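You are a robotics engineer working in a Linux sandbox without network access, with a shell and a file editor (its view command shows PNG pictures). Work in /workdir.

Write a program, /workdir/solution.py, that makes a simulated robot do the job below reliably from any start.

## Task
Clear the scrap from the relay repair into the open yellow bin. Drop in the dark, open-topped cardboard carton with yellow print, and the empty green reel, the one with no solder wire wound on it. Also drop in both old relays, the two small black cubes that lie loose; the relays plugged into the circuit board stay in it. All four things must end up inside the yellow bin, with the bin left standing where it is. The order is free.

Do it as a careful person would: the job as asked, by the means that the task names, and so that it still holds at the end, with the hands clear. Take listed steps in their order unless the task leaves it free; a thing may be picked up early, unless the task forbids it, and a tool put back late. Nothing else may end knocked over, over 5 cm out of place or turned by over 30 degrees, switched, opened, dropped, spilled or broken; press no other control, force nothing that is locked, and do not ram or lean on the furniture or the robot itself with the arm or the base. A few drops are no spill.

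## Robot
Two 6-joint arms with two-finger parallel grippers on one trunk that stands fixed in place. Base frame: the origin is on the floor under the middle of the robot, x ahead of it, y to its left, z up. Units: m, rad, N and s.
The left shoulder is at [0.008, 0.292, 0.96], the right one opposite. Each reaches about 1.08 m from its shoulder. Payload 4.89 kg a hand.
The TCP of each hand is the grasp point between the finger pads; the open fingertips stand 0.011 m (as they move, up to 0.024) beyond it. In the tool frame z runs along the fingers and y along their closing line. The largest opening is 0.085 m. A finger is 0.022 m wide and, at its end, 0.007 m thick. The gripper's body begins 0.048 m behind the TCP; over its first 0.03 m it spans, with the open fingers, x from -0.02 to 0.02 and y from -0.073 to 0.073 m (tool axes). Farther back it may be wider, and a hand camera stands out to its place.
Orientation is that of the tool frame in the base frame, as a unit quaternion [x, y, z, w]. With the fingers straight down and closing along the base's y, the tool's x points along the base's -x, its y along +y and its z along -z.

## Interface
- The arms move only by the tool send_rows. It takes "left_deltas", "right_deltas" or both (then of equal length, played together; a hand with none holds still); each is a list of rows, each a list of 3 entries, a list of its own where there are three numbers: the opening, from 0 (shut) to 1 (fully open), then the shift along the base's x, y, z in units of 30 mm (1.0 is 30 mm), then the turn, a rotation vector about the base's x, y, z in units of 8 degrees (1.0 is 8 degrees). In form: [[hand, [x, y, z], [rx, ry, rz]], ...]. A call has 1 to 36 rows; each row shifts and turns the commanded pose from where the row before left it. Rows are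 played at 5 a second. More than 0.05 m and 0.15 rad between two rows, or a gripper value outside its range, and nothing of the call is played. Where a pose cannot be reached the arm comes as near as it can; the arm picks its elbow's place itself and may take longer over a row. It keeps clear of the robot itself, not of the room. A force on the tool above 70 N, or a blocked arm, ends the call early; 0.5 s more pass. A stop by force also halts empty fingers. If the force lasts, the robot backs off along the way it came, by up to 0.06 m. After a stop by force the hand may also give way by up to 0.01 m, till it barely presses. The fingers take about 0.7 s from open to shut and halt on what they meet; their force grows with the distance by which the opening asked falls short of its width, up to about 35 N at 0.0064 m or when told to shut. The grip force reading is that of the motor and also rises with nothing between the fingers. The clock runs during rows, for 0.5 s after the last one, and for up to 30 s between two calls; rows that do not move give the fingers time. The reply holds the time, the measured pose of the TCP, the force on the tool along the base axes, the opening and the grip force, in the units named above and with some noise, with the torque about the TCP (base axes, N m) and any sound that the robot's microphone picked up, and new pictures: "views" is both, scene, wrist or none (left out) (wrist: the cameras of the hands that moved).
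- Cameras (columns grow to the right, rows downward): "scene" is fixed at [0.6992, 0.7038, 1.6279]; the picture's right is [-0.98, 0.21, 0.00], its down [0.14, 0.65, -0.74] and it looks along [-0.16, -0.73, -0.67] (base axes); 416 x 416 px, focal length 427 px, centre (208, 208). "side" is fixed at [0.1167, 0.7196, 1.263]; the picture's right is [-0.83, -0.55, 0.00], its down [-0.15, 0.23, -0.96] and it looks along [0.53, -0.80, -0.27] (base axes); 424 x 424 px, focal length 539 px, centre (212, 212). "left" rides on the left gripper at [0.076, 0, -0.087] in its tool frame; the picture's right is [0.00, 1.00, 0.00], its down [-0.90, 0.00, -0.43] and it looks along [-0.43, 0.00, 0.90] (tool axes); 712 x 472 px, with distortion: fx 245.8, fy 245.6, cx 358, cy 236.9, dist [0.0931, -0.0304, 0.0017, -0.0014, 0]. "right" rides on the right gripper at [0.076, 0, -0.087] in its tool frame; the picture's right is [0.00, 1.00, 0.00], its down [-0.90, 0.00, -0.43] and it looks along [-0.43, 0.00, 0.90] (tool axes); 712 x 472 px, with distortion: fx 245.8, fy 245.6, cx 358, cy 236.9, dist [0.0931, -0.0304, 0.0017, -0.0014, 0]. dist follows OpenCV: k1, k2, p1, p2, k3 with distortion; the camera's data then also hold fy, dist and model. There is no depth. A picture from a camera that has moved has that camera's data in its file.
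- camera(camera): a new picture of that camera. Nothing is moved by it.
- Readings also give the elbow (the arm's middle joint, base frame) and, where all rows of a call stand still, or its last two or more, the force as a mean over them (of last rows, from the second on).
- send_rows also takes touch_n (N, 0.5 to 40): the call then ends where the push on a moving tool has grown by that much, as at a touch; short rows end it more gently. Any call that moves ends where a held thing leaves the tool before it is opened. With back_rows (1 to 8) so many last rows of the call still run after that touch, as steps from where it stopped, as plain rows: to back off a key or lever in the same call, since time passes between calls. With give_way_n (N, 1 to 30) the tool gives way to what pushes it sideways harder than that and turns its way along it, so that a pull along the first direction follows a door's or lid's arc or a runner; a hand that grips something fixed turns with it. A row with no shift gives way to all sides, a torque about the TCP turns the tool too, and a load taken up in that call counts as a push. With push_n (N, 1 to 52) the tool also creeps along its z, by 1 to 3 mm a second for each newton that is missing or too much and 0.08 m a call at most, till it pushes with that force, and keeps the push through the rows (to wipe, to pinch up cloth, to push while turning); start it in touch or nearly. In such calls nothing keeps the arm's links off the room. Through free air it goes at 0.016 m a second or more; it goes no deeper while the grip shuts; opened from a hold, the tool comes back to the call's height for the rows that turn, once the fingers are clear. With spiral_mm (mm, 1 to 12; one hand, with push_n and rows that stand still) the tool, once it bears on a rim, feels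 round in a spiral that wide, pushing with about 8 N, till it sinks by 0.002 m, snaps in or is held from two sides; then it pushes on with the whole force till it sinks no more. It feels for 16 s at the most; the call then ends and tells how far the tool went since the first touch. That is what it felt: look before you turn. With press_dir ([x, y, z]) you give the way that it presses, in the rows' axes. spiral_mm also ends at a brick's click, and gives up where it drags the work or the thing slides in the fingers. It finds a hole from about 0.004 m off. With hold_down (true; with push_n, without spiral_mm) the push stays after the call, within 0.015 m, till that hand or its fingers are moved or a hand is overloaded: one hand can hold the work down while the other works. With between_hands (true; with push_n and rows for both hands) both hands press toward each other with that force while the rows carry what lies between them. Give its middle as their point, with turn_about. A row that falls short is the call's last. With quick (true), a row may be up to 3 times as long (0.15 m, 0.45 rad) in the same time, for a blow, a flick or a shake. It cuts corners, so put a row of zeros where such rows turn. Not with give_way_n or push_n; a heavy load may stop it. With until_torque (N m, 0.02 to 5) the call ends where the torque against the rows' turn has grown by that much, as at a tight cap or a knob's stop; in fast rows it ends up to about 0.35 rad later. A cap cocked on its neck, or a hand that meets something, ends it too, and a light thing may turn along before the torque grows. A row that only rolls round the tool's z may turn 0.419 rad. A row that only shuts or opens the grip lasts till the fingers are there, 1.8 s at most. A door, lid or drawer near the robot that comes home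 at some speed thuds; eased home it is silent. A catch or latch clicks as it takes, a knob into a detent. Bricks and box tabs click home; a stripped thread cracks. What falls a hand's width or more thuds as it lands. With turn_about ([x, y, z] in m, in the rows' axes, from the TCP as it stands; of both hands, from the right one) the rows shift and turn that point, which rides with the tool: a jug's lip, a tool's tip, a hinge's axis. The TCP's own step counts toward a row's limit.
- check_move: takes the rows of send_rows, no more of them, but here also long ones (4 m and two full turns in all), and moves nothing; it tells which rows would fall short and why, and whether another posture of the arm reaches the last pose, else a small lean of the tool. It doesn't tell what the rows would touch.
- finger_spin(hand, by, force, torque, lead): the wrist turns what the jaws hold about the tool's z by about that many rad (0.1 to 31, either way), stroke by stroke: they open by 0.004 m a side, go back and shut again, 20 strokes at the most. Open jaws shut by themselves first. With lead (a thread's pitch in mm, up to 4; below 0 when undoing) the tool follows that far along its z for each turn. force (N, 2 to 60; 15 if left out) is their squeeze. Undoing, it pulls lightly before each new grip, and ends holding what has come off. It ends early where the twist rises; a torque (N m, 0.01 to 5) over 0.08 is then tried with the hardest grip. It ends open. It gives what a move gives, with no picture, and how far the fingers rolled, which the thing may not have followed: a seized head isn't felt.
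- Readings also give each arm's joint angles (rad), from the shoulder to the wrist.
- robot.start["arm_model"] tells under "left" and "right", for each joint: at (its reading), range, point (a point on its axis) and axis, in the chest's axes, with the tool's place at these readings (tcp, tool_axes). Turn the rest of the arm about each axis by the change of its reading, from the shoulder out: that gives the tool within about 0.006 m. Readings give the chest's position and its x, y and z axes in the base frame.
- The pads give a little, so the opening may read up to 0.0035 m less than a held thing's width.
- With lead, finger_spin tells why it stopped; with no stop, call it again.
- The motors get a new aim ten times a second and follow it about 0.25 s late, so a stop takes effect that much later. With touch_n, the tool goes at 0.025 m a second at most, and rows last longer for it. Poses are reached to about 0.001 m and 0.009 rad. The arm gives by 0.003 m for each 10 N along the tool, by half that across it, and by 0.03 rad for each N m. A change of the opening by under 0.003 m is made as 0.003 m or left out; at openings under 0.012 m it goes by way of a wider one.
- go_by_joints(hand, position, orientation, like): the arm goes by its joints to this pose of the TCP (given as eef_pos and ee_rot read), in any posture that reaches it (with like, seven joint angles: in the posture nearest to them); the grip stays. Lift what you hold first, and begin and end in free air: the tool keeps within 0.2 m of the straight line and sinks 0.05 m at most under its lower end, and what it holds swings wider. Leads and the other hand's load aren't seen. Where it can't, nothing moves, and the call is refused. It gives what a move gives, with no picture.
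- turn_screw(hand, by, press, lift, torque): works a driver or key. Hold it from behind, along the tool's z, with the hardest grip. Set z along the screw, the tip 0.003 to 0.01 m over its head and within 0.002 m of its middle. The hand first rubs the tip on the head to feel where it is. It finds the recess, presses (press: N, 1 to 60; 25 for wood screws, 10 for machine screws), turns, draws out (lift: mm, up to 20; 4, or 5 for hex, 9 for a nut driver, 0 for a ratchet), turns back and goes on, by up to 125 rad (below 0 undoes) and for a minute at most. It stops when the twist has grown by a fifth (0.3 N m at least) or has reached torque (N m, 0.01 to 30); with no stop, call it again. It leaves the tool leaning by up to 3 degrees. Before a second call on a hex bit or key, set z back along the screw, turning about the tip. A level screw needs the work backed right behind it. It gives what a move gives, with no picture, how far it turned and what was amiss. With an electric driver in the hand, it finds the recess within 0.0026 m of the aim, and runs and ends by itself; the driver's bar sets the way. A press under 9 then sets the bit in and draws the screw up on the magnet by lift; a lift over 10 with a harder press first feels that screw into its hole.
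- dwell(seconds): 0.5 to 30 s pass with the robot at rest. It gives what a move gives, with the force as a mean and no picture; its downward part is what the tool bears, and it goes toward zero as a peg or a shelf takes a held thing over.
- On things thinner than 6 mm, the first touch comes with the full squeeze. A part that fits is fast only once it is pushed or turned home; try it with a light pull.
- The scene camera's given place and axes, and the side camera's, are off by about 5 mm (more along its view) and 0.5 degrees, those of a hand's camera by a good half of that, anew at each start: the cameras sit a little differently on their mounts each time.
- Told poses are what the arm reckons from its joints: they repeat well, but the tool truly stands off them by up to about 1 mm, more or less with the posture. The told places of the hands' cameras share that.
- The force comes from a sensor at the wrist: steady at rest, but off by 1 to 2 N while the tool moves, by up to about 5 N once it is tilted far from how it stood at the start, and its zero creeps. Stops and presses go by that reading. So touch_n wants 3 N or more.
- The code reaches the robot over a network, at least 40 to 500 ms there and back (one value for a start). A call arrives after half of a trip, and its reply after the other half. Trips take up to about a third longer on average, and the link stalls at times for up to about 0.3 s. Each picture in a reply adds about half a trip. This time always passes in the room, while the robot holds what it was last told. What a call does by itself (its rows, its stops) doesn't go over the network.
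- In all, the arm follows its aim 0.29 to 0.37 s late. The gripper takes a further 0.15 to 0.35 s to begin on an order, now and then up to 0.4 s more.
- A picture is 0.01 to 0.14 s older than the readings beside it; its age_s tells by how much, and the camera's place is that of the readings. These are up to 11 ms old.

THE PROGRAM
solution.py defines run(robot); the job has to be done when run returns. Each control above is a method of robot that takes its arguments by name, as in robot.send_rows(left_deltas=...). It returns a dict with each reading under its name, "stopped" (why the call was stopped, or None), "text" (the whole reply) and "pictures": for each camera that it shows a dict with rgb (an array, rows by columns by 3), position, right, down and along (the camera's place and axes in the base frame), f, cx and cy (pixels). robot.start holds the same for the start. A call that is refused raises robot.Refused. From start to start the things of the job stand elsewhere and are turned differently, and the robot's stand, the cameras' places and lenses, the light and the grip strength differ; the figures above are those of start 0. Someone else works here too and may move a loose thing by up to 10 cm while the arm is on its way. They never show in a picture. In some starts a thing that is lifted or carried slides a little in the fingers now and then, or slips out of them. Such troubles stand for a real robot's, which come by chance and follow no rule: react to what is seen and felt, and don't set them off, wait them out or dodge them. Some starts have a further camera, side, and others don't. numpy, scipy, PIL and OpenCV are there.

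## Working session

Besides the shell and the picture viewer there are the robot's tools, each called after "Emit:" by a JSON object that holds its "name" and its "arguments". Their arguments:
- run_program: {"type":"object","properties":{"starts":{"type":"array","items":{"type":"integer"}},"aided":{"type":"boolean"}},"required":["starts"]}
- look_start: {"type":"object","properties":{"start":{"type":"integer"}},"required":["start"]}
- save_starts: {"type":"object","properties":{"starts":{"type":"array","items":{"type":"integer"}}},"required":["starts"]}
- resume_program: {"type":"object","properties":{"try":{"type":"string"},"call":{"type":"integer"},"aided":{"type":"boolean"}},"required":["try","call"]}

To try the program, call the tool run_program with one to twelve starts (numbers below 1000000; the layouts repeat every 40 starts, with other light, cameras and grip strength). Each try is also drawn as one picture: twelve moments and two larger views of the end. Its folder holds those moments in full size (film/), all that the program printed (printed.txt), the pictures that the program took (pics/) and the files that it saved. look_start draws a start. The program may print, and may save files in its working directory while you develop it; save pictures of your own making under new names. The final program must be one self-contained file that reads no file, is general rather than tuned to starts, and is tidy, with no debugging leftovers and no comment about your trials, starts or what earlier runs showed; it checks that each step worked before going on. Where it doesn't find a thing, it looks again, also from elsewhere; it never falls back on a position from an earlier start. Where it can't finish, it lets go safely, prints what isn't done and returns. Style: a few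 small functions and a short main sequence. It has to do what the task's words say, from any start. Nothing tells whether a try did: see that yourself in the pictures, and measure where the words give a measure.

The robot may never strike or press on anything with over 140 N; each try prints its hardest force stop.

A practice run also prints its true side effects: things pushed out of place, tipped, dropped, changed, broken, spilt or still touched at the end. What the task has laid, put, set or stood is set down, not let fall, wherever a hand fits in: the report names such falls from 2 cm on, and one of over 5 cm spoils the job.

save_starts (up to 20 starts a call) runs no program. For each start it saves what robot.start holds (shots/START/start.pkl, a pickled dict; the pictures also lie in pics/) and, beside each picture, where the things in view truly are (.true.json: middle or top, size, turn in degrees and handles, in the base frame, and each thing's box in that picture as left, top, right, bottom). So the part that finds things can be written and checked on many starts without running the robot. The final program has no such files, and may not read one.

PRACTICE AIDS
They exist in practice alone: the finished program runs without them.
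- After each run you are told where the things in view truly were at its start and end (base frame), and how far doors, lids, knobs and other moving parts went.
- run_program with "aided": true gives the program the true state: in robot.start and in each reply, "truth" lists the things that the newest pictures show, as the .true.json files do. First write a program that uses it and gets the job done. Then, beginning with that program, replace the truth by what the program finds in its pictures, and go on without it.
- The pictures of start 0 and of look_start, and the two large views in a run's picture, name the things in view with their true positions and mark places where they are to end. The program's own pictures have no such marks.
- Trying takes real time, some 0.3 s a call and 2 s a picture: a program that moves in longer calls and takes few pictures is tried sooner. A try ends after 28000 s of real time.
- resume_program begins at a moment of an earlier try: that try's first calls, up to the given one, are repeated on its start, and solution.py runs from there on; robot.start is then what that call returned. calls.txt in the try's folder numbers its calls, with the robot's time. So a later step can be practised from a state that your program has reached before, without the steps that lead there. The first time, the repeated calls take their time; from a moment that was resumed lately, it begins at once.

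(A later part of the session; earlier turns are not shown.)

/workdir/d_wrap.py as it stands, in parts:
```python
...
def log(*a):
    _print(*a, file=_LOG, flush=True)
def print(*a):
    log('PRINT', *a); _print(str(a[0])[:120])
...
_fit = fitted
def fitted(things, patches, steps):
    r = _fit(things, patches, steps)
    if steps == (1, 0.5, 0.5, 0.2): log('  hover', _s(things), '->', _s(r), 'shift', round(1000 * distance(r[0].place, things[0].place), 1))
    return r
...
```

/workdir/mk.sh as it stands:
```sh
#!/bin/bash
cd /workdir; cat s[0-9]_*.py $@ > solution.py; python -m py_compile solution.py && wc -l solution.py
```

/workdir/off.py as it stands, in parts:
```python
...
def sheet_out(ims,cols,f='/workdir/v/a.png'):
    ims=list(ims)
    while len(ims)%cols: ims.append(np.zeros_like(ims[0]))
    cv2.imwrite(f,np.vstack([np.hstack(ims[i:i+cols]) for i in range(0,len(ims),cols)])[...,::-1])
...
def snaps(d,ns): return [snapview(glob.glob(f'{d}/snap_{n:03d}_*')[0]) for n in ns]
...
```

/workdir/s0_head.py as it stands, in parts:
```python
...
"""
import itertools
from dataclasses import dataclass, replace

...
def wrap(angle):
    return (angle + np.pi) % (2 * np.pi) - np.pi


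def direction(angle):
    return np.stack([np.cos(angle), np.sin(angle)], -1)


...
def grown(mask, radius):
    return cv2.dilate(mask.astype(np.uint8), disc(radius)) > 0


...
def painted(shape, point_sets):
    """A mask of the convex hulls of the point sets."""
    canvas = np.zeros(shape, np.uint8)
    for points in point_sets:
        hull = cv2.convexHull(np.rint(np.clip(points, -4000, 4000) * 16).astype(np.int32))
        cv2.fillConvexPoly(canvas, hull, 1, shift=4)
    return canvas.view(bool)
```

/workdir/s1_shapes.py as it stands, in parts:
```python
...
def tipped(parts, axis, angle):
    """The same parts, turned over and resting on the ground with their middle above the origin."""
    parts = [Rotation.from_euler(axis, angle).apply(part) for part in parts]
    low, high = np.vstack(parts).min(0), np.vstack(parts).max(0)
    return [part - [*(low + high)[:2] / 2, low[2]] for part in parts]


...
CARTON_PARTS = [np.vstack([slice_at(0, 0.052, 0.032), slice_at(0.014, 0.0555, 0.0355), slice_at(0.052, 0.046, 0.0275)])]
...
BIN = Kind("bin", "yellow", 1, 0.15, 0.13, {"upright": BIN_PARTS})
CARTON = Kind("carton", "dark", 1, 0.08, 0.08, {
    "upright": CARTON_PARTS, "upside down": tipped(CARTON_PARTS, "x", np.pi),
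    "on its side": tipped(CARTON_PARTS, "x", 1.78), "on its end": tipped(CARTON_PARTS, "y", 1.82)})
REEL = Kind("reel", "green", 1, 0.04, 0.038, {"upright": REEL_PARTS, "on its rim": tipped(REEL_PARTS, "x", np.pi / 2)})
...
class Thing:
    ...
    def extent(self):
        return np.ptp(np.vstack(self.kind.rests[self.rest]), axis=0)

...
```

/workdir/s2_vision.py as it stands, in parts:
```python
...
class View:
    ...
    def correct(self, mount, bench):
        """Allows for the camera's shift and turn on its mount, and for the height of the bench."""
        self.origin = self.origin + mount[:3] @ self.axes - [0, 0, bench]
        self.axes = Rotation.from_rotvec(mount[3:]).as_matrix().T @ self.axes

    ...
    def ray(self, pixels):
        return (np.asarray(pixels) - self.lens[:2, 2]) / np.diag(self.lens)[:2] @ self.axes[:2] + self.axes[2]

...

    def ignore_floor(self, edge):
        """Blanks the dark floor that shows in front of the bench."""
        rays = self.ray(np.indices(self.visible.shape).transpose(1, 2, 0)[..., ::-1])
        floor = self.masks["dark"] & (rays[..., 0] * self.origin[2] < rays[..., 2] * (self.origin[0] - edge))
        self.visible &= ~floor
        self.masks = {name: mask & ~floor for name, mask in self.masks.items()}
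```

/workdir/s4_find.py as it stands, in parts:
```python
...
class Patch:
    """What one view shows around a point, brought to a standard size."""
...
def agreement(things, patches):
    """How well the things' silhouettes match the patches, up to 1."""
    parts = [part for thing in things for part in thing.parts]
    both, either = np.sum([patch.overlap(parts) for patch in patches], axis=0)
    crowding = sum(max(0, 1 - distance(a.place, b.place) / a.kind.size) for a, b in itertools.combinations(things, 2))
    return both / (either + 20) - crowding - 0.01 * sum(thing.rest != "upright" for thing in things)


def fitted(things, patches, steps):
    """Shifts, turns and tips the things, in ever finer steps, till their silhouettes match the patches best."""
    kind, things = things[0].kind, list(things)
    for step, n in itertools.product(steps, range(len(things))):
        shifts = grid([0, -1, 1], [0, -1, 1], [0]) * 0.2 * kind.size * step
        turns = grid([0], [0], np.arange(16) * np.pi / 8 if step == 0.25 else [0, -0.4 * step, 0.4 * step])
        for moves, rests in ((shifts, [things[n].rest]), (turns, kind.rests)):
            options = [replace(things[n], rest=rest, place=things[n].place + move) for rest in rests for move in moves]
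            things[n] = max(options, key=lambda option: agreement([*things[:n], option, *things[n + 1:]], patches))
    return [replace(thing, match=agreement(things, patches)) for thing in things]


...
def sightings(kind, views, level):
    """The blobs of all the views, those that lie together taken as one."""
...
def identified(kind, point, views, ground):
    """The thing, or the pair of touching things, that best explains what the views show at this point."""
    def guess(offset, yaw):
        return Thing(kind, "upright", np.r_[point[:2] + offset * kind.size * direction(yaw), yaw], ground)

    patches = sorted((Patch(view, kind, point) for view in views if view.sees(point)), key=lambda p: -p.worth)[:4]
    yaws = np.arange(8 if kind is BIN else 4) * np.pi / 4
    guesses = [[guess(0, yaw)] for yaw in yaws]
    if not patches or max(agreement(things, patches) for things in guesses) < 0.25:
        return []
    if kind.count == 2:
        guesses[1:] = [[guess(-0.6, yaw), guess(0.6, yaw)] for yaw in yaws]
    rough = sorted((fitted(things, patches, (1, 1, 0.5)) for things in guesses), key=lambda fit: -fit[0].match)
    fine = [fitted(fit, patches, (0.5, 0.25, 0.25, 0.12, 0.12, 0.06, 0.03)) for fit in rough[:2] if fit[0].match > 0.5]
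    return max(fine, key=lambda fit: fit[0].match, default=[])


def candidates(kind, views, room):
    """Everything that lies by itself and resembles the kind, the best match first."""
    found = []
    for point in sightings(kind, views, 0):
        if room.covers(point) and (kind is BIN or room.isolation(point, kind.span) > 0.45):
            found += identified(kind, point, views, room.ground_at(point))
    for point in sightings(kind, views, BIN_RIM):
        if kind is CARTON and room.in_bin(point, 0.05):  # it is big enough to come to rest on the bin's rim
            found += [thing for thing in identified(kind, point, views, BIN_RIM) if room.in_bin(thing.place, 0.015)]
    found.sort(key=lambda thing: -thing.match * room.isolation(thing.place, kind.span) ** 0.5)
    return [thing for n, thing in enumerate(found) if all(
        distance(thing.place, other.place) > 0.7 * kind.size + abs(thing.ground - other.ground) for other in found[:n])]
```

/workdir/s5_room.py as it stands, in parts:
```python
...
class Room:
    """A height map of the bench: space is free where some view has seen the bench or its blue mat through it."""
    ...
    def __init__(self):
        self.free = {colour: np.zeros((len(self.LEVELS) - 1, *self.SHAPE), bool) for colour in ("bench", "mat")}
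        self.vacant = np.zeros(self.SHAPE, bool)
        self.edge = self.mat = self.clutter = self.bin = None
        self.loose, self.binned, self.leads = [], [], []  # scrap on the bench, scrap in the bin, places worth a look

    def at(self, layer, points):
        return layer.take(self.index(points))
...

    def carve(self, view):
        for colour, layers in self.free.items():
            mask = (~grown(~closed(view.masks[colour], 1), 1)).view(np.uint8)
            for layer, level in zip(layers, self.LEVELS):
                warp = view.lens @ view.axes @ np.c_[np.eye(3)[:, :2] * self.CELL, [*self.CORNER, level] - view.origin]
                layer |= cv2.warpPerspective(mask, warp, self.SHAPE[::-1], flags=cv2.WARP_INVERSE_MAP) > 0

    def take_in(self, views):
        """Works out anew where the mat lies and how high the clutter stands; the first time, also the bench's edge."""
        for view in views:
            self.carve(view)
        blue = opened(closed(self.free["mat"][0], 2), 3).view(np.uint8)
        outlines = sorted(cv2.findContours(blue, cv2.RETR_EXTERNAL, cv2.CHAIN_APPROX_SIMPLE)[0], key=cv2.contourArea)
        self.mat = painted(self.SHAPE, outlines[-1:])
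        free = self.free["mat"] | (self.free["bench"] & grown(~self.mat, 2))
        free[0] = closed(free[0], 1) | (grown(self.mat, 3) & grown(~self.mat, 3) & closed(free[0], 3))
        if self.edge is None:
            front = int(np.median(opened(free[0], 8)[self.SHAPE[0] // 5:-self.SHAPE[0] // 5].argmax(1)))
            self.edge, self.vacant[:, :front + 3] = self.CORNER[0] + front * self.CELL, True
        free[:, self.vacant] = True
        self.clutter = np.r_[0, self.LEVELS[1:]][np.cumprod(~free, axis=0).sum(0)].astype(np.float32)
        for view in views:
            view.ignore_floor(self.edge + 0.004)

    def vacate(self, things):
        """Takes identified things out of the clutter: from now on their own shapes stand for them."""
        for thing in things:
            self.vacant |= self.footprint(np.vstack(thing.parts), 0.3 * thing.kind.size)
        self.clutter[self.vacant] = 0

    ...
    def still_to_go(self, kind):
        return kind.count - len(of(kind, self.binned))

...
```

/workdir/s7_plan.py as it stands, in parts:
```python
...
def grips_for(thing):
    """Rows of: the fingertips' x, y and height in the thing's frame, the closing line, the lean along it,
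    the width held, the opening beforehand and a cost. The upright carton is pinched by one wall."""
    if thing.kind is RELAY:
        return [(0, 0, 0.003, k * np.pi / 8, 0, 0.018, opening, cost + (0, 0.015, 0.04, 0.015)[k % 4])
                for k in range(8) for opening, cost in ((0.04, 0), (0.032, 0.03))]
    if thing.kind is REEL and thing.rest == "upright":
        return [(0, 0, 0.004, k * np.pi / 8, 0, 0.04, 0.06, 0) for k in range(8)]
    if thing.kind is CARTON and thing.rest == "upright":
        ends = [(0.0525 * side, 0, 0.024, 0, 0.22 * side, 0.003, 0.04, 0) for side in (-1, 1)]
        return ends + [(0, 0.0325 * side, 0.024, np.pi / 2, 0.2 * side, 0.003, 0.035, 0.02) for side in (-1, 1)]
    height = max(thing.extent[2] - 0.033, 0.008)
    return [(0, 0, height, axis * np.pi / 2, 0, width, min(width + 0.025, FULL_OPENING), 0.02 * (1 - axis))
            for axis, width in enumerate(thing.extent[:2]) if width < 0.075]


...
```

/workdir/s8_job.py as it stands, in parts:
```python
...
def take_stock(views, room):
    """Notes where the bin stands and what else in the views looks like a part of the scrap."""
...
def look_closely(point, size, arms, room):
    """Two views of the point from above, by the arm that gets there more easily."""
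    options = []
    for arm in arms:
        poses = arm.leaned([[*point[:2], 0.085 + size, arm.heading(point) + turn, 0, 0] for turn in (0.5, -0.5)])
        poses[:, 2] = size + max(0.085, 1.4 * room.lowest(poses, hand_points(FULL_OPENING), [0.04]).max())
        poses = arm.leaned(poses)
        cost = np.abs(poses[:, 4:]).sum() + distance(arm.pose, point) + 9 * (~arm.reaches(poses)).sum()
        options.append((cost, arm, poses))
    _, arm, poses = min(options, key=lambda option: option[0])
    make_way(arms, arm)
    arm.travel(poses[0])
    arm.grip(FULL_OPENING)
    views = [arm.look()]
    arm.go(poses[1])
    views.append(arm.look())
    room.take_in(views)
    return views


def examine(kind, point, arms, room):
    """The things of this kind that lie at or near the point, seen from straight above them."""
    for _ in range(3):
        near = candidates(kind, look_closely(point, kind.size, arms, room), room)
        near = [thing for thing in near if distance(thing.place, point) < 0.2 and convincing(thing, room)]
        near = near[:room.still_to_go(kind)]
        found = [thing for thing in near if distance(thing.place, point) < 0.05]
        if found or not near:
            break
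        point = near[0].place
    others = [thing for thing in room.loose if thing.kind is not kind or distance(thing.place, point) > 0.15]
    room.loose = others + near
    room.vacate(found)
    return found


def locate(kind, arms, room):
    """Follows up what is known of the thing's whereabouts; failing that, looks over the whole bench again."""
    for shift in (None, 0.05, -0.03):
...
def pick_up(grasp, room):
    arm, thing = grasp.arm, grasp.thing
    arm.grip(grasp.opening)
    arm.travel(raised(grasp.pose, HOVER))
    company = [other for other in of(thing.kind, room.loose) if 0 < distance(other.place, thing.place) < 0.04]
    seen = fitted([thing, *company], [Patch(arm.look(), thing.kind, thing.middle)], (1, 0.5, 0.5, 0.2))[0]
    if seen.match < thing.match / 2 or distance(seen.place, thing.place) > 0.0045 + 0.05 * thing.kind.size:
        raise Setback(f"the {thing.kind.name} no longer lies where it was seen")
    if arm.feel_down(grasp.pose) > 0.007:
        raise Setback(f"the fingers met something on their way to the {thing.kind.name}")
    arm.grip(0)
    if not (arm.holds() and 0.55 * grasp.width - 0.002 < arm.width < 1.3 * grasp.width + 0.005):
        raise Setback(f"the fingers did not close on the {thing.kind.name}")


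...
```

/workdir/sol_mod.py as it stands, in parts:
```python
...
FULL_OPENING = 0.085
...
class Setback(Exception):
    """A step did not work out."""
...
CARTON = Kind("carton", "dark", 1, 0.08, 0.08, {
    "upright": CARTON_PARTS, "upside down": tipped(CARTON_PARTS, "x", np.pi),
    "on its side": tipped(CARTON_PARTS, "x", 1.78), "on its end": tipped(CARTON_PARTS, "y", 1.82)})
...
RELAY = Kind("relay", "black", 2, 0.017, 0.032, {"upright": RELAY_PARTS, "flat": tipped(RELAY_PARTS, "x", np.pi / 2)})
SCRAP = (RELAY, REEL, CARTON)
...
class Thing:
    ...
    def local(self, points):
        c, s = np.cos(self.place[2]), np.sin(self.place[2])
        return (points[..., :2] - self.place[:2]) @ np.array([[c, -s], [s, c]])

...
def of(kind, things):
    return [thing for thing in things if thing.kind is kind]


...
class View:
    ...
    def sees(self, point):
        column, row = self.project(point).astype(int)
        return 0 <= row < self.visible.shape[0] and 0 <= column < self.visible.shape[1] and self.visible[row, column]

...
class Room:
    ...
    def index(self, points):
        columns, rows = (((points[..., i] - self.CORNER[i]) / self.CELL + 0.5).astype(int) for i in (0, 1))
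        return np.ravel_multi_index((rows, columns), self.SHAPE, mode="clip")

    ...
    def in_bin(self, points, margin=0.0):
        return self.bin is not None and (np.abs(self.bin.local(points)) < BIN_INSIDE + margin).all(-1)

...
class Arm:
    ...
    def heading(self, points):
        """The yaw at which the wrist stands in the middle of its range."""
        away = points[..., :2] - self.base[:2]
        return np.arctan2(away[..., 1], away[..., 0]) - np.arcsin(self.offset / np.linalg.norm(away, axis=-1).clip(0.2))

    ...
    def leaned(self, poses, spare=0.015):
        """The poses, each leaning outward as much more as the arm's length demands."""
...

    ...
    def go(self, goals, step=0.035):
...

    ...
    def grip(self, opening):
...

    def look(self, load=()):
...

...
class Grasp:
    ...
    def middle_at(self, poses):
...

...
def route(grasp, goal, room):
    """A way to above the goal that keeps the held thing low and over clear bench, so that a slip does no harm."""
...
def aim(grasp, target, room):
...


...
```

```bash
cd /workdir && cat q.py; mkdir -p old2 && cp s[0-9]_*.py old2/; grep -h "^examine \[carton" runs/013*/log.txt | cut -c1-140; python - <<'E'
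from off import *
for r,p in CARTON.rests.items(): print(r, np.ptp(np.vstack(p),axis=0)*1000)
E
```

```text
from off import *
d='runs/013_start205'
vs=snaps(d,range(10)); L=open(d+'/log.txt').read()
import re
m=re.search(r'calibrate .*?-> \[\[\[(.*?)\]\], (\S+)\]',L,re.S); M=np.array(m.group(1).replace('[',' ').replace(']',' ').split(),float).reshape(2,6); b=float(m.group(2))
for i,v in enumerate(vs): v.correct(M[i//5],b)
room=Room(); take_stock(vs,room); print(room.bin.place,[(t.kind.name,t.match) for t in room.loose])
for ns in ([37,38],[39,40]):
    w=snaps(d,ns); room.take_in(w); print([(t.rest,t.ground,t.place.round(3).tolist(),round(t.match,2)) for t in candidates(CARTON,w,room)])
examine [carton, [ 0.695 -0.468  3.052], [right, left], ] -> [carton/upright(0.7029,-0.4710,172|0.85)] 0.9s
examine [carton, [ 0.694 -0.159  0.   ], [right, left], ] -> [carton/upright(0.7162,-0.1479,11|0.87)] 1.2s
examine [carton, [0.684 0.019 0.   ], [right, left], ] -> [carton/upright(0.7005,-0.0226,19|0.91)] 1.3s
examine [carton, [ 0.51  -0.207  2.171], [right, left], ] -> [carton/upright(0.5104,-0.2068,-57|0.93)] 0.9s
examine [carton, [0.553 0.114 0.   ], [right, left], ] -> [carton/upright(0.5407,0.1323,109|0.88)] 1.0s
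examine [carton, [ 0.558 -0.334 -0.048], [right, left], ] -> [carton/upright(0.5580,-0.3344,-4|0.91)] 1.3s
examine [carton, [ 0.766 -0.404  1.708], [right, left], ] -> [carton/upright(0.7682,-0.4023,98|0.89)] 1.3s
examine [carton, [ 0.724 -0.095  0.   ], [right, left], ] -> [carton/upright(0.7254,-0.1065,95|0.90)] 0.8s
examine [carton, [ 0.589 -0.175  1.233], [right, left], ] -> [carton/upright(0.5888,-0.1741,71|0.94)] 1.0s
examine [carton, [ 0.57  -0.116  0.   ], [right, left], ] -> [carton/upright(0.5751,-0.1545,67|0.95)] 0.9s
examine [carton, [ 0.571 -0.334  1.159], [right, left], ] -> [carton/upright(0.5693,-0.3367,67|0.93)] 0.9s
examine [carton, [0.629 0.046 0.   ], [right, left], ] -> [carton/on its end(0.6745,0.0565,43|0.69)] 1.0s
examine [carton, [0.674 0.057 0.   ], [right, left], ] -> [] 2.9s
examine [carton, [ 0.962  0.484 -0.003], [right, left], ] -> [] 1.1s
examine [carton, [ 1.004 -0.45   0.021], [right, left], ] -> [] 3.0s
examine [carton, [ 0.761 -0.008  3.24 ], [right, left], ] -> [carton/upright(0.7640,-0.0075,7|0.88)] 1.1s
examine [carton, [ 0.561 -0.299  0.523], [right, left], ] -> [carton/upright(0.5630,-0.2976,30|0.93)] 1.0s
upright [111.  71.  52.]
upside down [111.  71.  52.]
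on its side [111.   63.2  69.5]
on its end [ 74.6  71.  107.8]
```

```bash
cd /workdir && cat > q3.py <<'E'
from off import *
d='runs/016_start212'
vs=snaps(d,[31,33,34,35])
sheet_out([v.rgb for v in vs],2)
E
python q3.py
```

```text
(no output)
```

View /workdir/v/a.png

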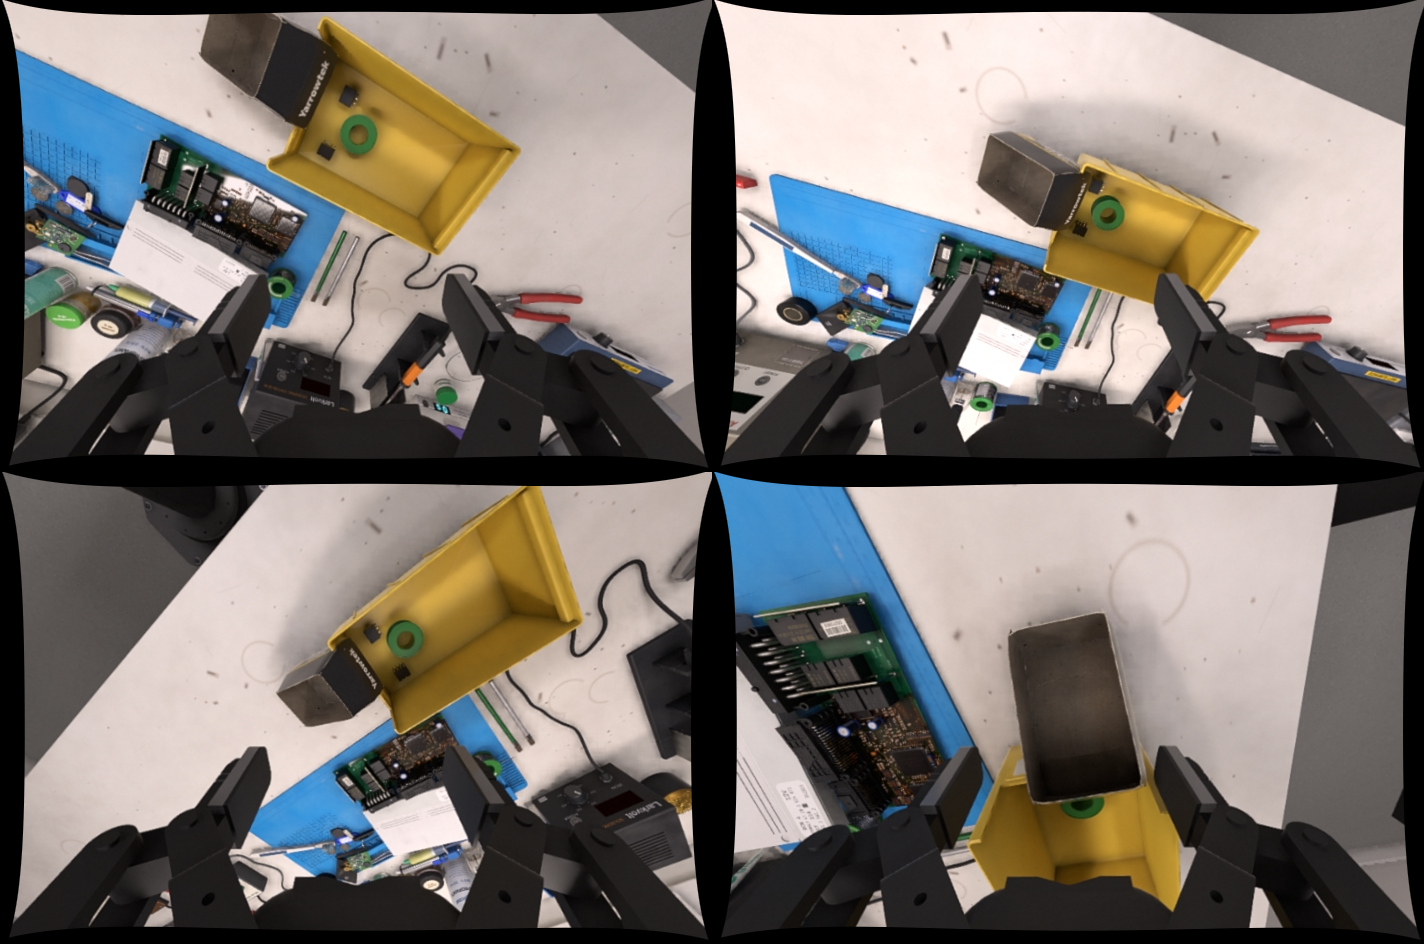

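```bash
cd /workdir && python - <<'E'
import re
def sub(f,a,b):
    s=open(f).read(); assert s.count(a)==1,(f,a,s.count(a)); open(f,'w').write(s.replace(a,b))
sub('s0_head.py','import itertools\n','import copy\nimport itertools\n')
sub('s1_shapes.py','''    "upright": CARTON_PARTS, "upside down": tipped(CARTON_PARTS, "x", np.pi),
''','''    "upright": CARTON_PARTS, "propped": tipped(CARTON_PARTS, "y", 0.6), "upside down": tipped(CARTON_PARTS, "x", np.pi),
''')
sub('s2_vision.py','''    def ignore_floor(self, edge):
        """Blanks the dark floor that shows in front of the bench."""
        rays = self.ray(np.indices(self.visible.shape).transpose(1, 2, 0)[..., ::-1])
        floor = self.masks["dark"] & (rays[..., 0] * self.origin[2] < rays[..., 2] * (self.origin[0] - edge))
        self.visible &= ~floor
        self.masks = {name: mask & ~floor for name, mask in self.masks.items()}
''','''    def ignore(self, pixels):
        self.visible = self.visible & ~pixels
        self.masks = {name: mask & ~pixels for name, mask in self.masks.items()}
        return self

    def floor(self, edge):
        """Where the dark floor shows in front of the bench."""
        rays = self.ray(np.indices(self.visible.shape).transpose(1, 2, 0)[..., ::-1])
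        return self.masks["dark"] & (rays[..., 0] * self.origin[2] < rays[..., 2] * (self.origin[0] - edge))
''')
sub('s5_room.py','view.ignore_floor(self.edge + 0.004)','view.ignore(view.floor(self.edge + 0.004))')
sub('s5_room.py','''    def carve(self, view):
''','''    def warp(self, view, level):
        """Takes the map's cells at this level to the view's pixels."""
        return view.lens @ view.axes @ np.c_[np.eye(3)[:, :2] * self.CELL, [*self.CORNER, level] - view.origin]

    def carve(self, view):
''')
sub('s5_room.py','''                warp = view.lens @ view.axes @ np.c_[np.eye(3)[:, :2] * self.CELL, [*self.CORNER, level] - view.origin]
                layer |= cv2.warpPerspective(mask, warp, self.SHAPE[::-1], flags=cv2.WARP_INVERSE_MAP) > 0
''','''                warp = self.warp(view, level)
                layer |= cv2.warpPerspective(mask, warp, self.SHAPE[::-1], flags=cv2.WARP_INVERSE_MAP) > 0

    def less_clutter(self, view, colour):
        """A copy of the view, blank where the clutter on the map accounts for this colour."""
        layers = [cv2.warpPerspective((self.clutter > level).view(np.uint8), self.warp(view, level),
                                      view.visible.shape[::-1]) for level in self.LEVELS]
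        return copy.copy(view).ignore(np.any(layers, axis=0) & view.masks[colour])
''')
sub('s5_room.py','''places worth a look
''','''places worth a look
        self.settled = set()  # the kinds that were identified from close by: none of the clutter can be one of them
''')
sub('s4_find.py','''def fitted(things, patches, steps):''','''def fitted(things, patches, steps, may_tip=True):''')
sub('s4_find.py','''        for moves, rests in ((shifts, [things[n].rest]), (turns, kind.rests)):
''','''        for moves, tipping in ((shifts, False), (turns, may_tip)):
            rests = kind.rests if tipping else [things[n].rest]
''')
sub('s4_find.py','''    def guess(offset, yaw):
        return Thing(kind, "upright", np.r_[point[:2] + offset * kind.size * direction(yaw), yaw], ground)
''','''    def guess(yaw, rest="upright", offset=0):
        return Thing(kind, rest, np.r_[point[:2] + offset * kind.size * direction(yaw), yaw], ground)
''')
sub('s4_find.py','''    yaws = np.arange(8 if kind is BIN else 4) * np.pi / 4
    guesses = [[guess(0, yaw)] for yaw in yaws]
''','''    yaws = np.arange(8 if kind in (BIN, CARTON) else 4) * np.pi / 4
    guesses = [[guess(yaw, rest)] for rest in kind.rests for yaw in yaws]
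''')
sub('s4_find.py','''[[guess(-0.6, yaw), guess(0.6, yaw)] for yaw in yaws]''','''[[guess(yaw, offset=-0.6), guess(yaw, offset=0.6)] for yaw in yaws]''')
sub('s4_find.py','''    found = []
    for point in sightings(kind, views, 0):''','''    found = []
    if kind in room.settled:
        views = [room.less_clutter(view, kind.colour) for view in views]
    for point in sightings(kind, views, 0):''')
sub('s7_plan.py','''    if thing.kind is CARTON and thing.rest == "upright":
        ends = [(0.0525 * side, 0, 0.024, 0, 0.22 * side, 0.003, 0.04, 0) for side in (-1, 1)]
        return ends + [(0, 0.0325 * side, 0.024, np.pi / 2, 0.2 * side, 0.003, 0.035, 0.02) for side in (-1, 1)]
    height = max(thing.extent[2] - 0.033, 0.008)
''','''    if thing.kind is CARTON and thing.rest in ("upright", "propped"):
        height = thing.extent[2] / 2 - 0.002
        ends = [(0.0525 * side, 0, height, 0, 0.22 * side, 0.003, 0.04, 0) for side in (-1, 1)]
        sides = [(0, 0.0325 * side, height, np.pi / 2, 0.2 * side, 0.003, 0.035, 0.02) for side in (-1, 1)]
        return ends + sides if thing.rest == "upright" else sides
    height = max(thing.extent[2] - 0.033, 0.008)
''')
sub('s7_plan.py','The upright carton is pinched by one wall.','A carton that is open upward is pinched by one wall.')
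sub('s8_job.py','''    """Two views of the point from above, by the arm that gets there more easily."""
    options = []
    for arm in arms:
        poses = arm.leaned([[*point[:2], 0.085 + size, arm.heading(point) + turn, 0, 0] for turn in (0.5, -0.5)])
''','''    """Views of the point from above, more for a big thing, by the arm that gets there more easily."""
    options, views, turns = [], [], (0.5, -0.5) if size < 0.05 else (1.4, 0.5, -0.5, -1.4)
    for arm in arms:
        poses = arm.leaned([[*point[:2], 0.085 + size, arm.heading(point) + turn, 0, 0] for turn in turns])
''')
sub('s8_job.py','''    views = [arm.look()]
    arm.go(poses[1])
    views.append(arm.look())
''','''    for pose in poses:
        arm.go(pose)
        views.append(arm.look())
''')
sub('s8_job.py','''    room.vacate(found)
    return found
''','''    room.vacate(found)
    if len(found) == room.still_to_go(kind):
        room.settled.add(kind)
        room.leads = [lead for lead in room.leads if lead.kind is not kind]
    return found
''')
sub('s8_job.py','''(1, 0.5, 0.5, 0.2))[0]''','''(1, 0.5, 0.5, 0.2), False)[0]''')
s=open('d_wrap.py').read()
s=s.replace('def fitted(things, patches, steps):\n    r = _fit(things, patches, steps)','def fitted(things, patches, steps, *a):\n    r = _fit(things, patches, steps, *a)')
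open('d_wrap.py','w').write(s)
E
cat >> off.py <<'E'
import re
def rebuild(d):
    vs=snaps(d,range(10)); L=open(d+'/log.txt').read()
    m=re.search(r'calibrate .*?-> \[\[\[(.*?)\]\], (\S+)\]',L,re.S); M=np.array(m.group(1).replace('[',' ').replace(']',' ').split(),float).reshape(2,6); b=float(m.group(2))
    for i,v in enumerate(vs): v.correct(M[i//5],b)
    room=Room(); take_stock(vs,room); return room,L
def st(ts): return ' '.join(f'{t.kind.name[:4]}/{t.rest}{"^"*(t.ground>0.05)}({t.place[0]:.4f},{t.place[1]:.4f},{np.degrees(wrap(t.place[2])):.0f}|{t.match:.2f})' for t in ts)
def outline(v,things,im=None,col=(255,0,255)):
    im=v.rgb.copy() if im is None else im
    for t in things:
        s=painted(v.visible.shape,map(v.project,t.parts)); im[grown(s,1)&~s]=col
    return im
E
cat > q3.py <<'E'
from off import *
for d,sets in (('runs/016_start210',([31,32],[33,34],[31,32,33,34])),('runs/016_start212',([31,32],[33,34],[31,32,33,34])),('runs/013_start205',([37,38],[39,40],[37,38,39,40]))):
    t=time.time(); room,L=rebuild(d); print(d, st(room.loose), time.time()-t); room.settled.add(CARTON)
    for ns in sets:
        w=snaps(d,ns); room.take_in(w); t=time.time(); print(ns, st(candidates(CARTON,w,room)), round(time.time()-t,1))
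E
python q3.py; nproc
```

```text
2Traceback (most recent call last):
  File "/workdir/q3.py", line 3, in <module>
    t=time.time(); room,L=rebuild(d); print(d, st(room.loose), time.time()-t); room.settled.add(CARTON)
                                               ~~^^^^^^^^^^^^
  File "/workdir/off.py", line 37, in st
    def st(ts): return ' '.join(f'{t.kind.name[:4]}/{t.rest}{"^"*(t.ground>0.05)}({t.place[0]:.4f},{t.place[1]:.4f},{np.degrees(wrap(t.place[2])):.0f}|{t.match:.2f})' for t in ts)
                       ~~~~~~~~^^^^^^^^^^^^^^^^^^^^^^^^^^^^^^^^^^^^^^^^^^^^^^^^^^^^^^^^^^^^^^^^^^^^^^^^^^^^^^^^^^^^^^^^^^^^^^^^^^^^^^^^^^^^^^^^^^^^^^^^^^^^^^^^^^^^^^^^^^^^^^^^^^^^
  File "/workdir/off.py", line 37, in <genexpr>
    def st(ts): return ' '.join(f'{t.kind.name[:4]}/{t.rest}{"^"*(t.ground>0.05)}({t.place[0]:.4f},{t.place[1]:.4f},{np.degrees(wrap(t.place[2])):.0f}|{t.match:.2f})' for t in ts)
                                                             ~~~^^~~~~~~~~~~~~~~
TypeError: can't multiply sequence by non-int of type 'numpy.bool'
```

```bash
cd /workdir && sed -i 's/"^"\*(t.ground>0.05)/"^"*int(t.ground>0.05)/' off.py && python q3.py
```

```text
runs/016_start210 rela/upright(0.8431,-0.0006,172|0.88) rela/upright(0.8623,-0.0016,149|0.88) reel/upright(0.7156,0.0540,26|0.93) cart/upright(0.5532,-0.3218,128|0.94) 31.550357341766357
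[31, 32] cart/on its end(0.7185,0.1266,-44|0.85) 1.9
[33, 34] cart/on its end(0.7206,0.1293,-43|0.83) 1.0
[31, 32, 33, 34] cart/on its end(0.7199,0.1284,-44|0.84) 2.0
runs/016_start212 rela/upright(0.7964,-0.0013,169|0.86) rela/upright(0.8152,-0.0022,158|0.86) reel/upright(0.5028,0.0901,1|0.91) cart/upright(0.6819,-0.3052,-180|0.88) 25.206846714019775
[31, 32] cart/propped(0.6387,0.1345,-92|0.94) 2.3
[33, 34] cart/propped(0.6404,0.1351,-95|0.90) 2.4
[31, 32, 33, 34] cart/propped(0.6385,0.1353,-93|0.91) 4.1
runs/013_start205 rela/upright(0.8645,-0.0011,146|0.84) rela/upright(0.8451,-0.0002,172|0.84) reel/upright(0.5940,-0.0675,-46|0.92) cart/upright(0.5702,-0.3341,66|0.91) 19.760796546936035
[37, 38] cart/upright^(0.6456,0.0537,44|0.93) cart/upside down(0.9102,-0.2169,-23|0.51) 1.9
[39, 40] cart/upright^(0.6466,0.0555,-135|0.88) 3.0
[37, 38, 39, 40] cart/upright^(0.6444,0.0541,45|0.91) cart/upside down(0.9102,-0.2169,-23|0.51) 5.5
```

```bash
cd /workdir && python - <<'E'
def sub(f,a,b):
    s=open(f).read(); assert s.count(a)==1,(f,a,s.count(a)); open(f,'w').write(s.replace(a,b))
s=open('s4_find.py').read()
i=s.index('    yaws = np.arange(8 if kind'); j=s.index('    rough = sorted(')
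s=s[:i]+'''    yaws = np.arange(8) * np.pi / 4
    singles = ([guess(yaw, rest)] for rest in kind.rests for yaw in yaws)
    guesses = sorted(singles, key=lambda things: -agreement(things, patches))[:8] if patches else []
    if not guesses or agreement(guesses[0], patches) < 0.25:
        return []
    if kind.count == 2:
        guesses[1:] = [[guess(yaw, offset=-0.6), guess(yaw, offset=0.6)] for yaw in yaws[:4]]
'''+s[j:]
open('s4_find.py','w').write(s)
E
sed -n '/^def identified/,/^def candidates/p' s4_find.py; python q3.py
```

```text
def identified(kind, point, views, ground):
    """The thing, or the pair of touching things, that best explains what the views show at this point."""
    def guess(yaw, rest="upright", offset=0):
        return Thing(kind, rest, np.r_[point[:2] + offset * kind.size * direction(yaw), yaw], ground)

    patches = sorted((Patch(view, kind, point) for view in views if view.sees(point)), key=lambda p: -p.worth)[:4]
    yaws = np.arange(8) * np.pi / 4
    singles = ([guess(yaw, rest)] for rest in kind.rests for yaw in yaws)
    guesses = sorted(singles, key=lambda things: -agreement(things, patches))[:8] if patches else []
    if not guesses or agreement(guesses[0], patches) < 0.25:
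        return []
    if kind.count == 2:
        guesses[1:] = [[guess(yaw, offset=-0.6), guess(yaw, offset=0.6)] for yaw in yaws[:4]]
    rough = sorted((fitted(things, patches, (1, 1, 0.5)) for things in guesses), key=lambda fit: -fit[0].match)
    fine = [fitted(fit, patches, (0.5, 0.25, 0.25, 0.12, 0.12, 0.06, 0.03)) for fit in rough[:2] if fit[0].match > 0.5]
    return max(fine, key=lambda fit: fit[0].match, default=[])


def candidates(kind, views, room):
runs/016_start210 rela/upright(0.8431,-0.0006,172|0.88) rela/upright(0.8623,-0.0016,149|0.88) reel/upright(0.7156,0.0540,26|0.93) cart/upright(0.5532,-0.3218,128|0.94) 12.9904043674469
[31, 32] cart/on its end(0.7185,0.1266,-44|0.85) 0.8
[33, 34] cart/upside down(0.7345,0.1187,138|0.76) 0.4
[31, 32, 33, 34] cart/on its end(0.7199,0.1275,-46|0.84) 0.8
runs/016_start212 rela/upright(0.7964,-0.0013,169|0.86) rela/upright(0.8152,-0.0022,158|0.86) reel/upright(0.5028,0.0901,1|0.91) cart/upright(0.6819,-0.3047,0|0.88) 18.9929301738739
[31, 32] cart/propped(0.6387,0.1345,-92|0.94) 0.9
[33, 34] cart/propped(0.6404,0.1351,-95|0.90) 0.9
[31, 32, 33, 34] cart/propped(0.6382,0.1343,-93|0.91) 1.7
runs/013_start205 rela/upright(0.8645,-0.0011,146|0.84) rela/upright(0.8451,-0.0002,172|0.84) reel/upright(0.5940,-0.0675,-46|0.92) cart/upright(0.5702,-0.3341,66|0.91) 18.18219494819641
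[37, 38] cart/upright^(0.6456,0.0537,44|0.93) 1.0
[39, 40] cart/upright^(0.6466,0.0555,45|0.88) 1.0
[37, 38, 39, 40] cart/upright^(0.6444,0.0541,45|0.91) 2.1
```

```bash
cd /workdir && python - <<'E'
s=open('s4_find.py').read()
i=s.index('def identified'); j=s.index('    rough = sorted(')
s=s[:i]+'''def identified(kind, point, views, ground):
    """The thing, or the pair of touching things, that best explains what the views show at this point."""
    def guess(yaw, rest="upright", offset=0):
        return Thing(kind, rest, np.r_[point[:2] + offset * kind.size * direction(yaw), yaw], ground)

    def likeliest(rest):
        options = [[guess(yaw, rest)] for yaw in np.arange(8) * np.pi / 4]
        return sorted(options, key=lambda things: -agreement(things, patches))[:10 // len(kind.rests)]

    patches = sorted((Patch(view, kind, point) for view in views if view.sees(point)), key=lambda p: -p.worth)[:4]
    guesses = [things for rest in kind.rests if patches for things in likeliest(rest)]
    if not any(agreement(things, patches) > 0.25 for things in guesses):
        return []
    if kind.count == 2:
        guesses[1:] = [[guess(yaw, offset=-0.6), guess(yaw, offset=0.6)] for yaw in np.arange(4) * np.pi / 4]
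'''+s[j:]
open('s4_find.py','w').write(s)
E
python q3.py
cat > reg.py <<'E'
# replays the looks of logged runs with the present vision code and compares with the log
from off import *
def pt(s): return [(m[0],m[1],float(m[2]),float(m[3]),float(m[4]),float(m[5])) for m in re.findall(r'(\w+)/([a-z ]+)\^?\((\S+?),(\S+?),(\S+?)\|(\S+?)\)',s)]
K={k.name:k for k in (BIN,*SCRAP)}
for d in sorted(sum((glob.glob(a) for a in sys.argv[1:]),[])):
    room,L=rebuild(d); lines=L.split('\n'); out=[]
    first={k:pt([l for l in lines if l.startswith('candidates ['+k)][0]) for k in K}
    for k in K.values():
        new=[room.bin] if k is BIN else of(k,room.loose)
        if len(new)<k.count: out.append(f'MISSING {k.name}')
        for t in new:
            e=min(np.hypot(o[2]-t.place[0],o[3]-t.place[1]) for o in first[k.name][:k.count])
            if e>0.0015 or t.rest!='upright': out.append(f'survey {st([t])} {e*1000:.1f}')
    for i,l in enumerate(lines):
        m=re.match(r'candidates \[(\w+), \[v(\d+), v(\d+)\], \] -> (.*)',l)
        if not m or m[1]=='bin': continue
        k=K[m[1]]; w=snaps(d,[int(m[2]),int(m[3])]); room.take_in(w); new=candidates(k,w,room); old=pt(m[4])
        if lines[i+1].startswith('examine'):
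            old=pt(lines[i+1].split('->')[1]); 
            got=[t for t in new if any(np.hypot(o[2]-t.place[0],o[3]-t.place[1])<0.01 for o in old)]
            room.vacate(got)
            if old: room.settled.add(k)
        else: old=[o for o in old if room.in_bin(np.array(o[2:4]))]
        for o in old:
            t=min(new,key=lambda t:np.hypot(o[2]-t.place[0],o[3]-t.place[1]),default=None)
            if t is None: out.append(f'LOST {o}'); continue
            e=np.hypot(o[2]-t.place[0],o[3]-t.place[1])
            if e>0.002+0.02*k.size or t.match<o[5]-0.03 or (t.rest!=o[1] and k is not RELAY): out.append(f'v{m[2]} {o[1]}|{o[5]} -> {st([t])} {e*1000:.1f}')
    print(d[5:], '; '.join(out),flush=True)
E
(OMP_NUM_THREADS=1 python reg.py 'runs/010_*' 'runs/011_start13*' 'runs/011_start14[0-4]' > v/r1.txt 2>&1 &  OMP_NUM_THREADS=1 python reg.py 'runs/012_*' 'runs/011_start14[5-9]' 'runs/011_start15*' > v/r2.txt 2>&1; wait) & sleep 500; cat v/r1.txt v/r2.txt
```

```text
runs/016_start210 rela/upright(0.8431,-0.0006,172|0.88) rela/upright(0.8623,-0.0016,149|0.88) reel/upright(0.7156,0.0540,26|0.93) cart/upright(0.5532,-0.3218,128|0.94) 17.56523036956787
[31, 32] cart/on its end(0.7185,0.1266,-44|0.85) 0.8
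[33, 34] cart/on its end(0.7221,0.1288,-45|0.83) 0.5
[31, 32, 33, 34] cart/on its end(0.7199,0.1275,-46|0.84) 0.5
runs/016_start212 rela/upright(0.7964,-0.0013,169|0.86) rela/upright(0.8152,-0.0022,158|0.86) reel/upright(0.5028,0.0901,1|0.91) cart/upright(0.6819,-0.3047,0|0.88) 19.2342791557312
[31, 32] cart/propped(0.6387,0.1345,-92|0.94) 0.6
[33, 34] cart/propped(0.6404,0.1351,-95|0.90) 0.6
[31, 32, 33, 34] cart/propped(0.6382,0.1343,-93|0.91) 1.1
runs/013_start205 rela/upright(0.8645,-0.0011,146|0.84) rela/upright(0.8451,-0.0002,172|0.84) reel/upright(0.5940,-0.0675,-46|0.92) cart/upright(0.5702,-0.3341,66|0.91) 13.206384658813477
[37, 38] cart/upright^(0.6456,0.0537,44|0.93) 0.9
[39, 40] cart/upright^(0.6466,0.0555,-135|0.88) 0.9
[37, 38, 39, 40] cart/upright^(0.6449,0.0546,45|0.91) 3.6
010_start124 v32 upside down|0.85 -> cart/propped(0.5241,0.2165,-166|0.86) 4.8
010_start125 
010_start127 
010_start131 survey cart/upright(0.6104,-0.4225,6|0.91) 2.1; v32 upside down|0.82 -> cart/propped(0.6995,0.1733,-87|0.86) 3.0
010_start132 v32 upside down|0.84 -> cart/propped(0.6558,0.2708,84|0.86) 3.3
010_start133 v37 upside down|0.83 -> cart/propped(0.5576,0.3619,-129|0.84) 1.7
010_start134 survey bin/upright(0.6481,0.3114,-100|0.96) 1.9; survey cart/upright(0.5848,-0.0236,51|0.93) 2.1
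010_start136 v37 upside down|0.82 -> cart/propped(0.6329,0.0894,65|0.85) 3.9
010_start137 
010_start138 MISSING relay; v32 upside down|0.77 -> cart/propped(0.6219,0.3795,-65|0.80) 3.6
010_start25 
010_start8 v35 upside down|0.83 -> cart/propped(0.6679,0.1306,-90|0.83) 1.2
011_start139 
011_start140 v20 upright|0.92 -> rela/flat(0.5414,0.1339,34|0.86) 1.6
011_start141 v37 on its side|0.8 -> cart/propped(0.5925,0.1724,84|0.80) 4.3
011_start142 
011_start143 v32 upside down|0.86 -> cart/propped(0.7287,0.2804,179|0.86) 0.7
011_start144 
011_start146 
011_start147 v37 upside down|0.85 -> cart/propped(0.5923,0.2154,-149|0.84) 2.5
011_start148 v37 upside down|0.84 -> cart/propped(0.5904,0.2638,13|0.85) 2.4
011_start149 v31 upside down|0.8 -> cart/propped(0.5814,0.4046,-81|0.83) 4.9
011_start150 v32 on its side|0.85 -> cart/propped(0.6549,0.4105,-174|0.87) 0.2
011_start151 
012_start152 v45 upside down|0.8 -> cart/propped(0.5571,0.3776,-62|0.84) 4.0
012_start153 
012_start154 
012_start155 
012_start156 v37 upside down|0.8 -> cart/propped(0.6651,0.2425,-20|0.79) 3.5
012_start157 
012_start159 v32 upside down|0.85 -> cart/propped(0.6600,0.1710,-134|0.84) 5.7
012_start160 v35 on its side|0.84 -> cart/upside down(0.6100,0.2829,-152|0.84) 1.1
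012_start162 v40 upside down|0.79 -> cart/propped(0.5751,0.3084,-81|0.83) 2.9
012_start169 v46 on its side|0.84 -> cart/propped(0.5788,0.4422,171|0.84) 1.5
012_start170 v37 upside down|0.89 -> cart/propped(0.6648,0.3193,124|0.89) 1.6
```

```bash
cd /workdir && cat v/r1.txt v/r2.txt | tail -1; grep -m2 "^candidates \[relay" runs/010_start138/log.txt | cut -c1-330; python - <<'E'
from off import *
room,L=rebuild('runs/010_start138'); print(st(room.leads)); print(st(room.loose))
E
cat > d_drop.py <<'E'
import os
_START = int(os.getcwd().split('start')[-1]) if 'start' in os.getcwd() else 0
_rng = np.random.default_rng(_START); _done = []
SCRAP = (CARTON,)
def deliver(grasp, target, room, _f=deliver):
    k = grasp.thing.kind
    if _done.count(k) < 2 and target is into_bin:
        _done.append(k)
        path = route(grasp, aim(grasp, target, room), room)
        arm = grasp.arm
        fine = np.vstack([np.linspace(a, b, 6)[:-1] for a, b in zip(path, path[1:])])
        n = int(np.argmax(room.in_bin(grasp.middle_at(fine), _rng.uniform(0.0, 0.05))))
        arm.go(np.vstack([path[:n // 5 + 1], fine[n]]), 0.025)
        arm.grip(FULL_OPENING if grasp.width > 0.02 else 0.03)
        log('INJECT drop', k.name, 'at', grasp.middle_at(arm.pose), 'bin-local', room.bin.local(grasp.middle_at(arm.pose)))
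        raise Setback('injected ' + k.name)
    return _f(grasp, target, room)
E
./mk.sh d_wrap.py d_drop.py
```

```text
012_start175 
candidates [relay, [v0, v1, v2, v3, v4, v5], ] -> [relay/flat(0.8467,0.0486,169|0.80), relay/upright(0.8652,0.0481,143|0.80), relay/flat(0.9219,-0.0088,79|0.67), relay/upright(0.8452,0.5888,126|0.67), relay/upright(0.8361,0.6050,-168|0.67), relay/upright(0.9535,0.0185,56|0.56)] 5.0s
candidates [relay, [v10, v11], ] -> [relay/upright(1.0035,0.6043,92|0.89), relay/upright(0.8465,0.0505,-5|0.90), relay/upright(0.8657,0.0492,-28|0.90), relay/upright(0.9870,0.6001,3|0.89), relay/flat(0.9218,-0.0057,13|0.74), relay/upright(0.9513,0.0198,32|0.63)] 1.7s
rela/flat(0.8463,0.0490,169|0.77) rela/upright(0.8650,0.0486,135|0.77) rela/upright(0.8460,0.5891,94|0.67) rela/flat(0.9217,-0.0081,79|0.66) reel/upright(0.7532,-0.1168,-27|0.89) reel/on its rim(0.9429,0.2771,50|0.59) cart/upright(0.5686,-0.1128,66|0.91) cart/upright(0.9646,0.5297,0|0.74) cart/upright(1.0535,0.5323,-180|0.76)
reel/upright(0.7532,-0.1168,-27|0.89) cart/upright(0.5686,-0.1128,66|0.91)
1139 solution.py
```

Emit:
{"name": "run_program", "arguments": {"starts": [210]}}

```text
start 210: the program ran to its end; ended at 388 s after 218 calls; force stops 0; side effects: none; picture: runs/017_start210/film.png
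truly, at the start (base frame, m): box of wood screws middle [0.554, -0.324, 0.876], turned 128.0 degrees; scrap parts bin middle [0.67, 0.314, 0.9], turned 32.0 degrees; empty reel middle [0.717, 0.053, 0.862], turned 159.0 degrees; old relay middle [0.844, -0.003, 0.861], turned 15.0 degrees; old relay middle [0.866, -0.001, 0.861], turned -135.0 degrees; red test clip middle [0.812, -0.228, 0.858], turned -90.0 degrees
truly, at the end (base frame, m): box of wood screws middle [0.662, 0.316, 0.889], turned 121.0 degrees; scrap parts bin middle [0.67, 0.314, 0.9], turned 32.0 degrees; empty reel middle [0.717, 0.053, 0.862], turned 159.0 degrees; old relay middle [0.844, -0.003, 0.861], turned 15.0 degrees; old relay middle [0.866, -0.001, 0.861], turned -135.0 degrees
truly, parts that move: test key slides from 0 (shut) to 2 (open) mm: -0 at the start, -0 to -0 on the way, -0 at the end; meter dial turns from 0 (shut) to 120 (open) degrees: 0 at the start, 0 to 0 on the way, 0 at the end; black tweezers leg turns from 0 (shut) to 2 (open) degrees: -0 at the start, -0 to -0 on the way, -0 at the end; cover flap turns from 0 (shut) to 110 (open) degrees: -0 at the start, -0 to -0 on the way, -0 at the end; station power key slides from 0 (shut) to 2 (open) mm: -0 at the start, -0 to -0 on the way, -0 at the end; heat dial turns from 0 (shut) to 270 (open) degrees: 108 at the start, 108 to 108 on the way, 108 at the end
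Setback: injected carton.
Setback: injected carton.
Setback: the left arm did not arrive: stopped in row 6 (left hand): the held thing left the tool; the commanded pose is 
All four things are in the bin.
```

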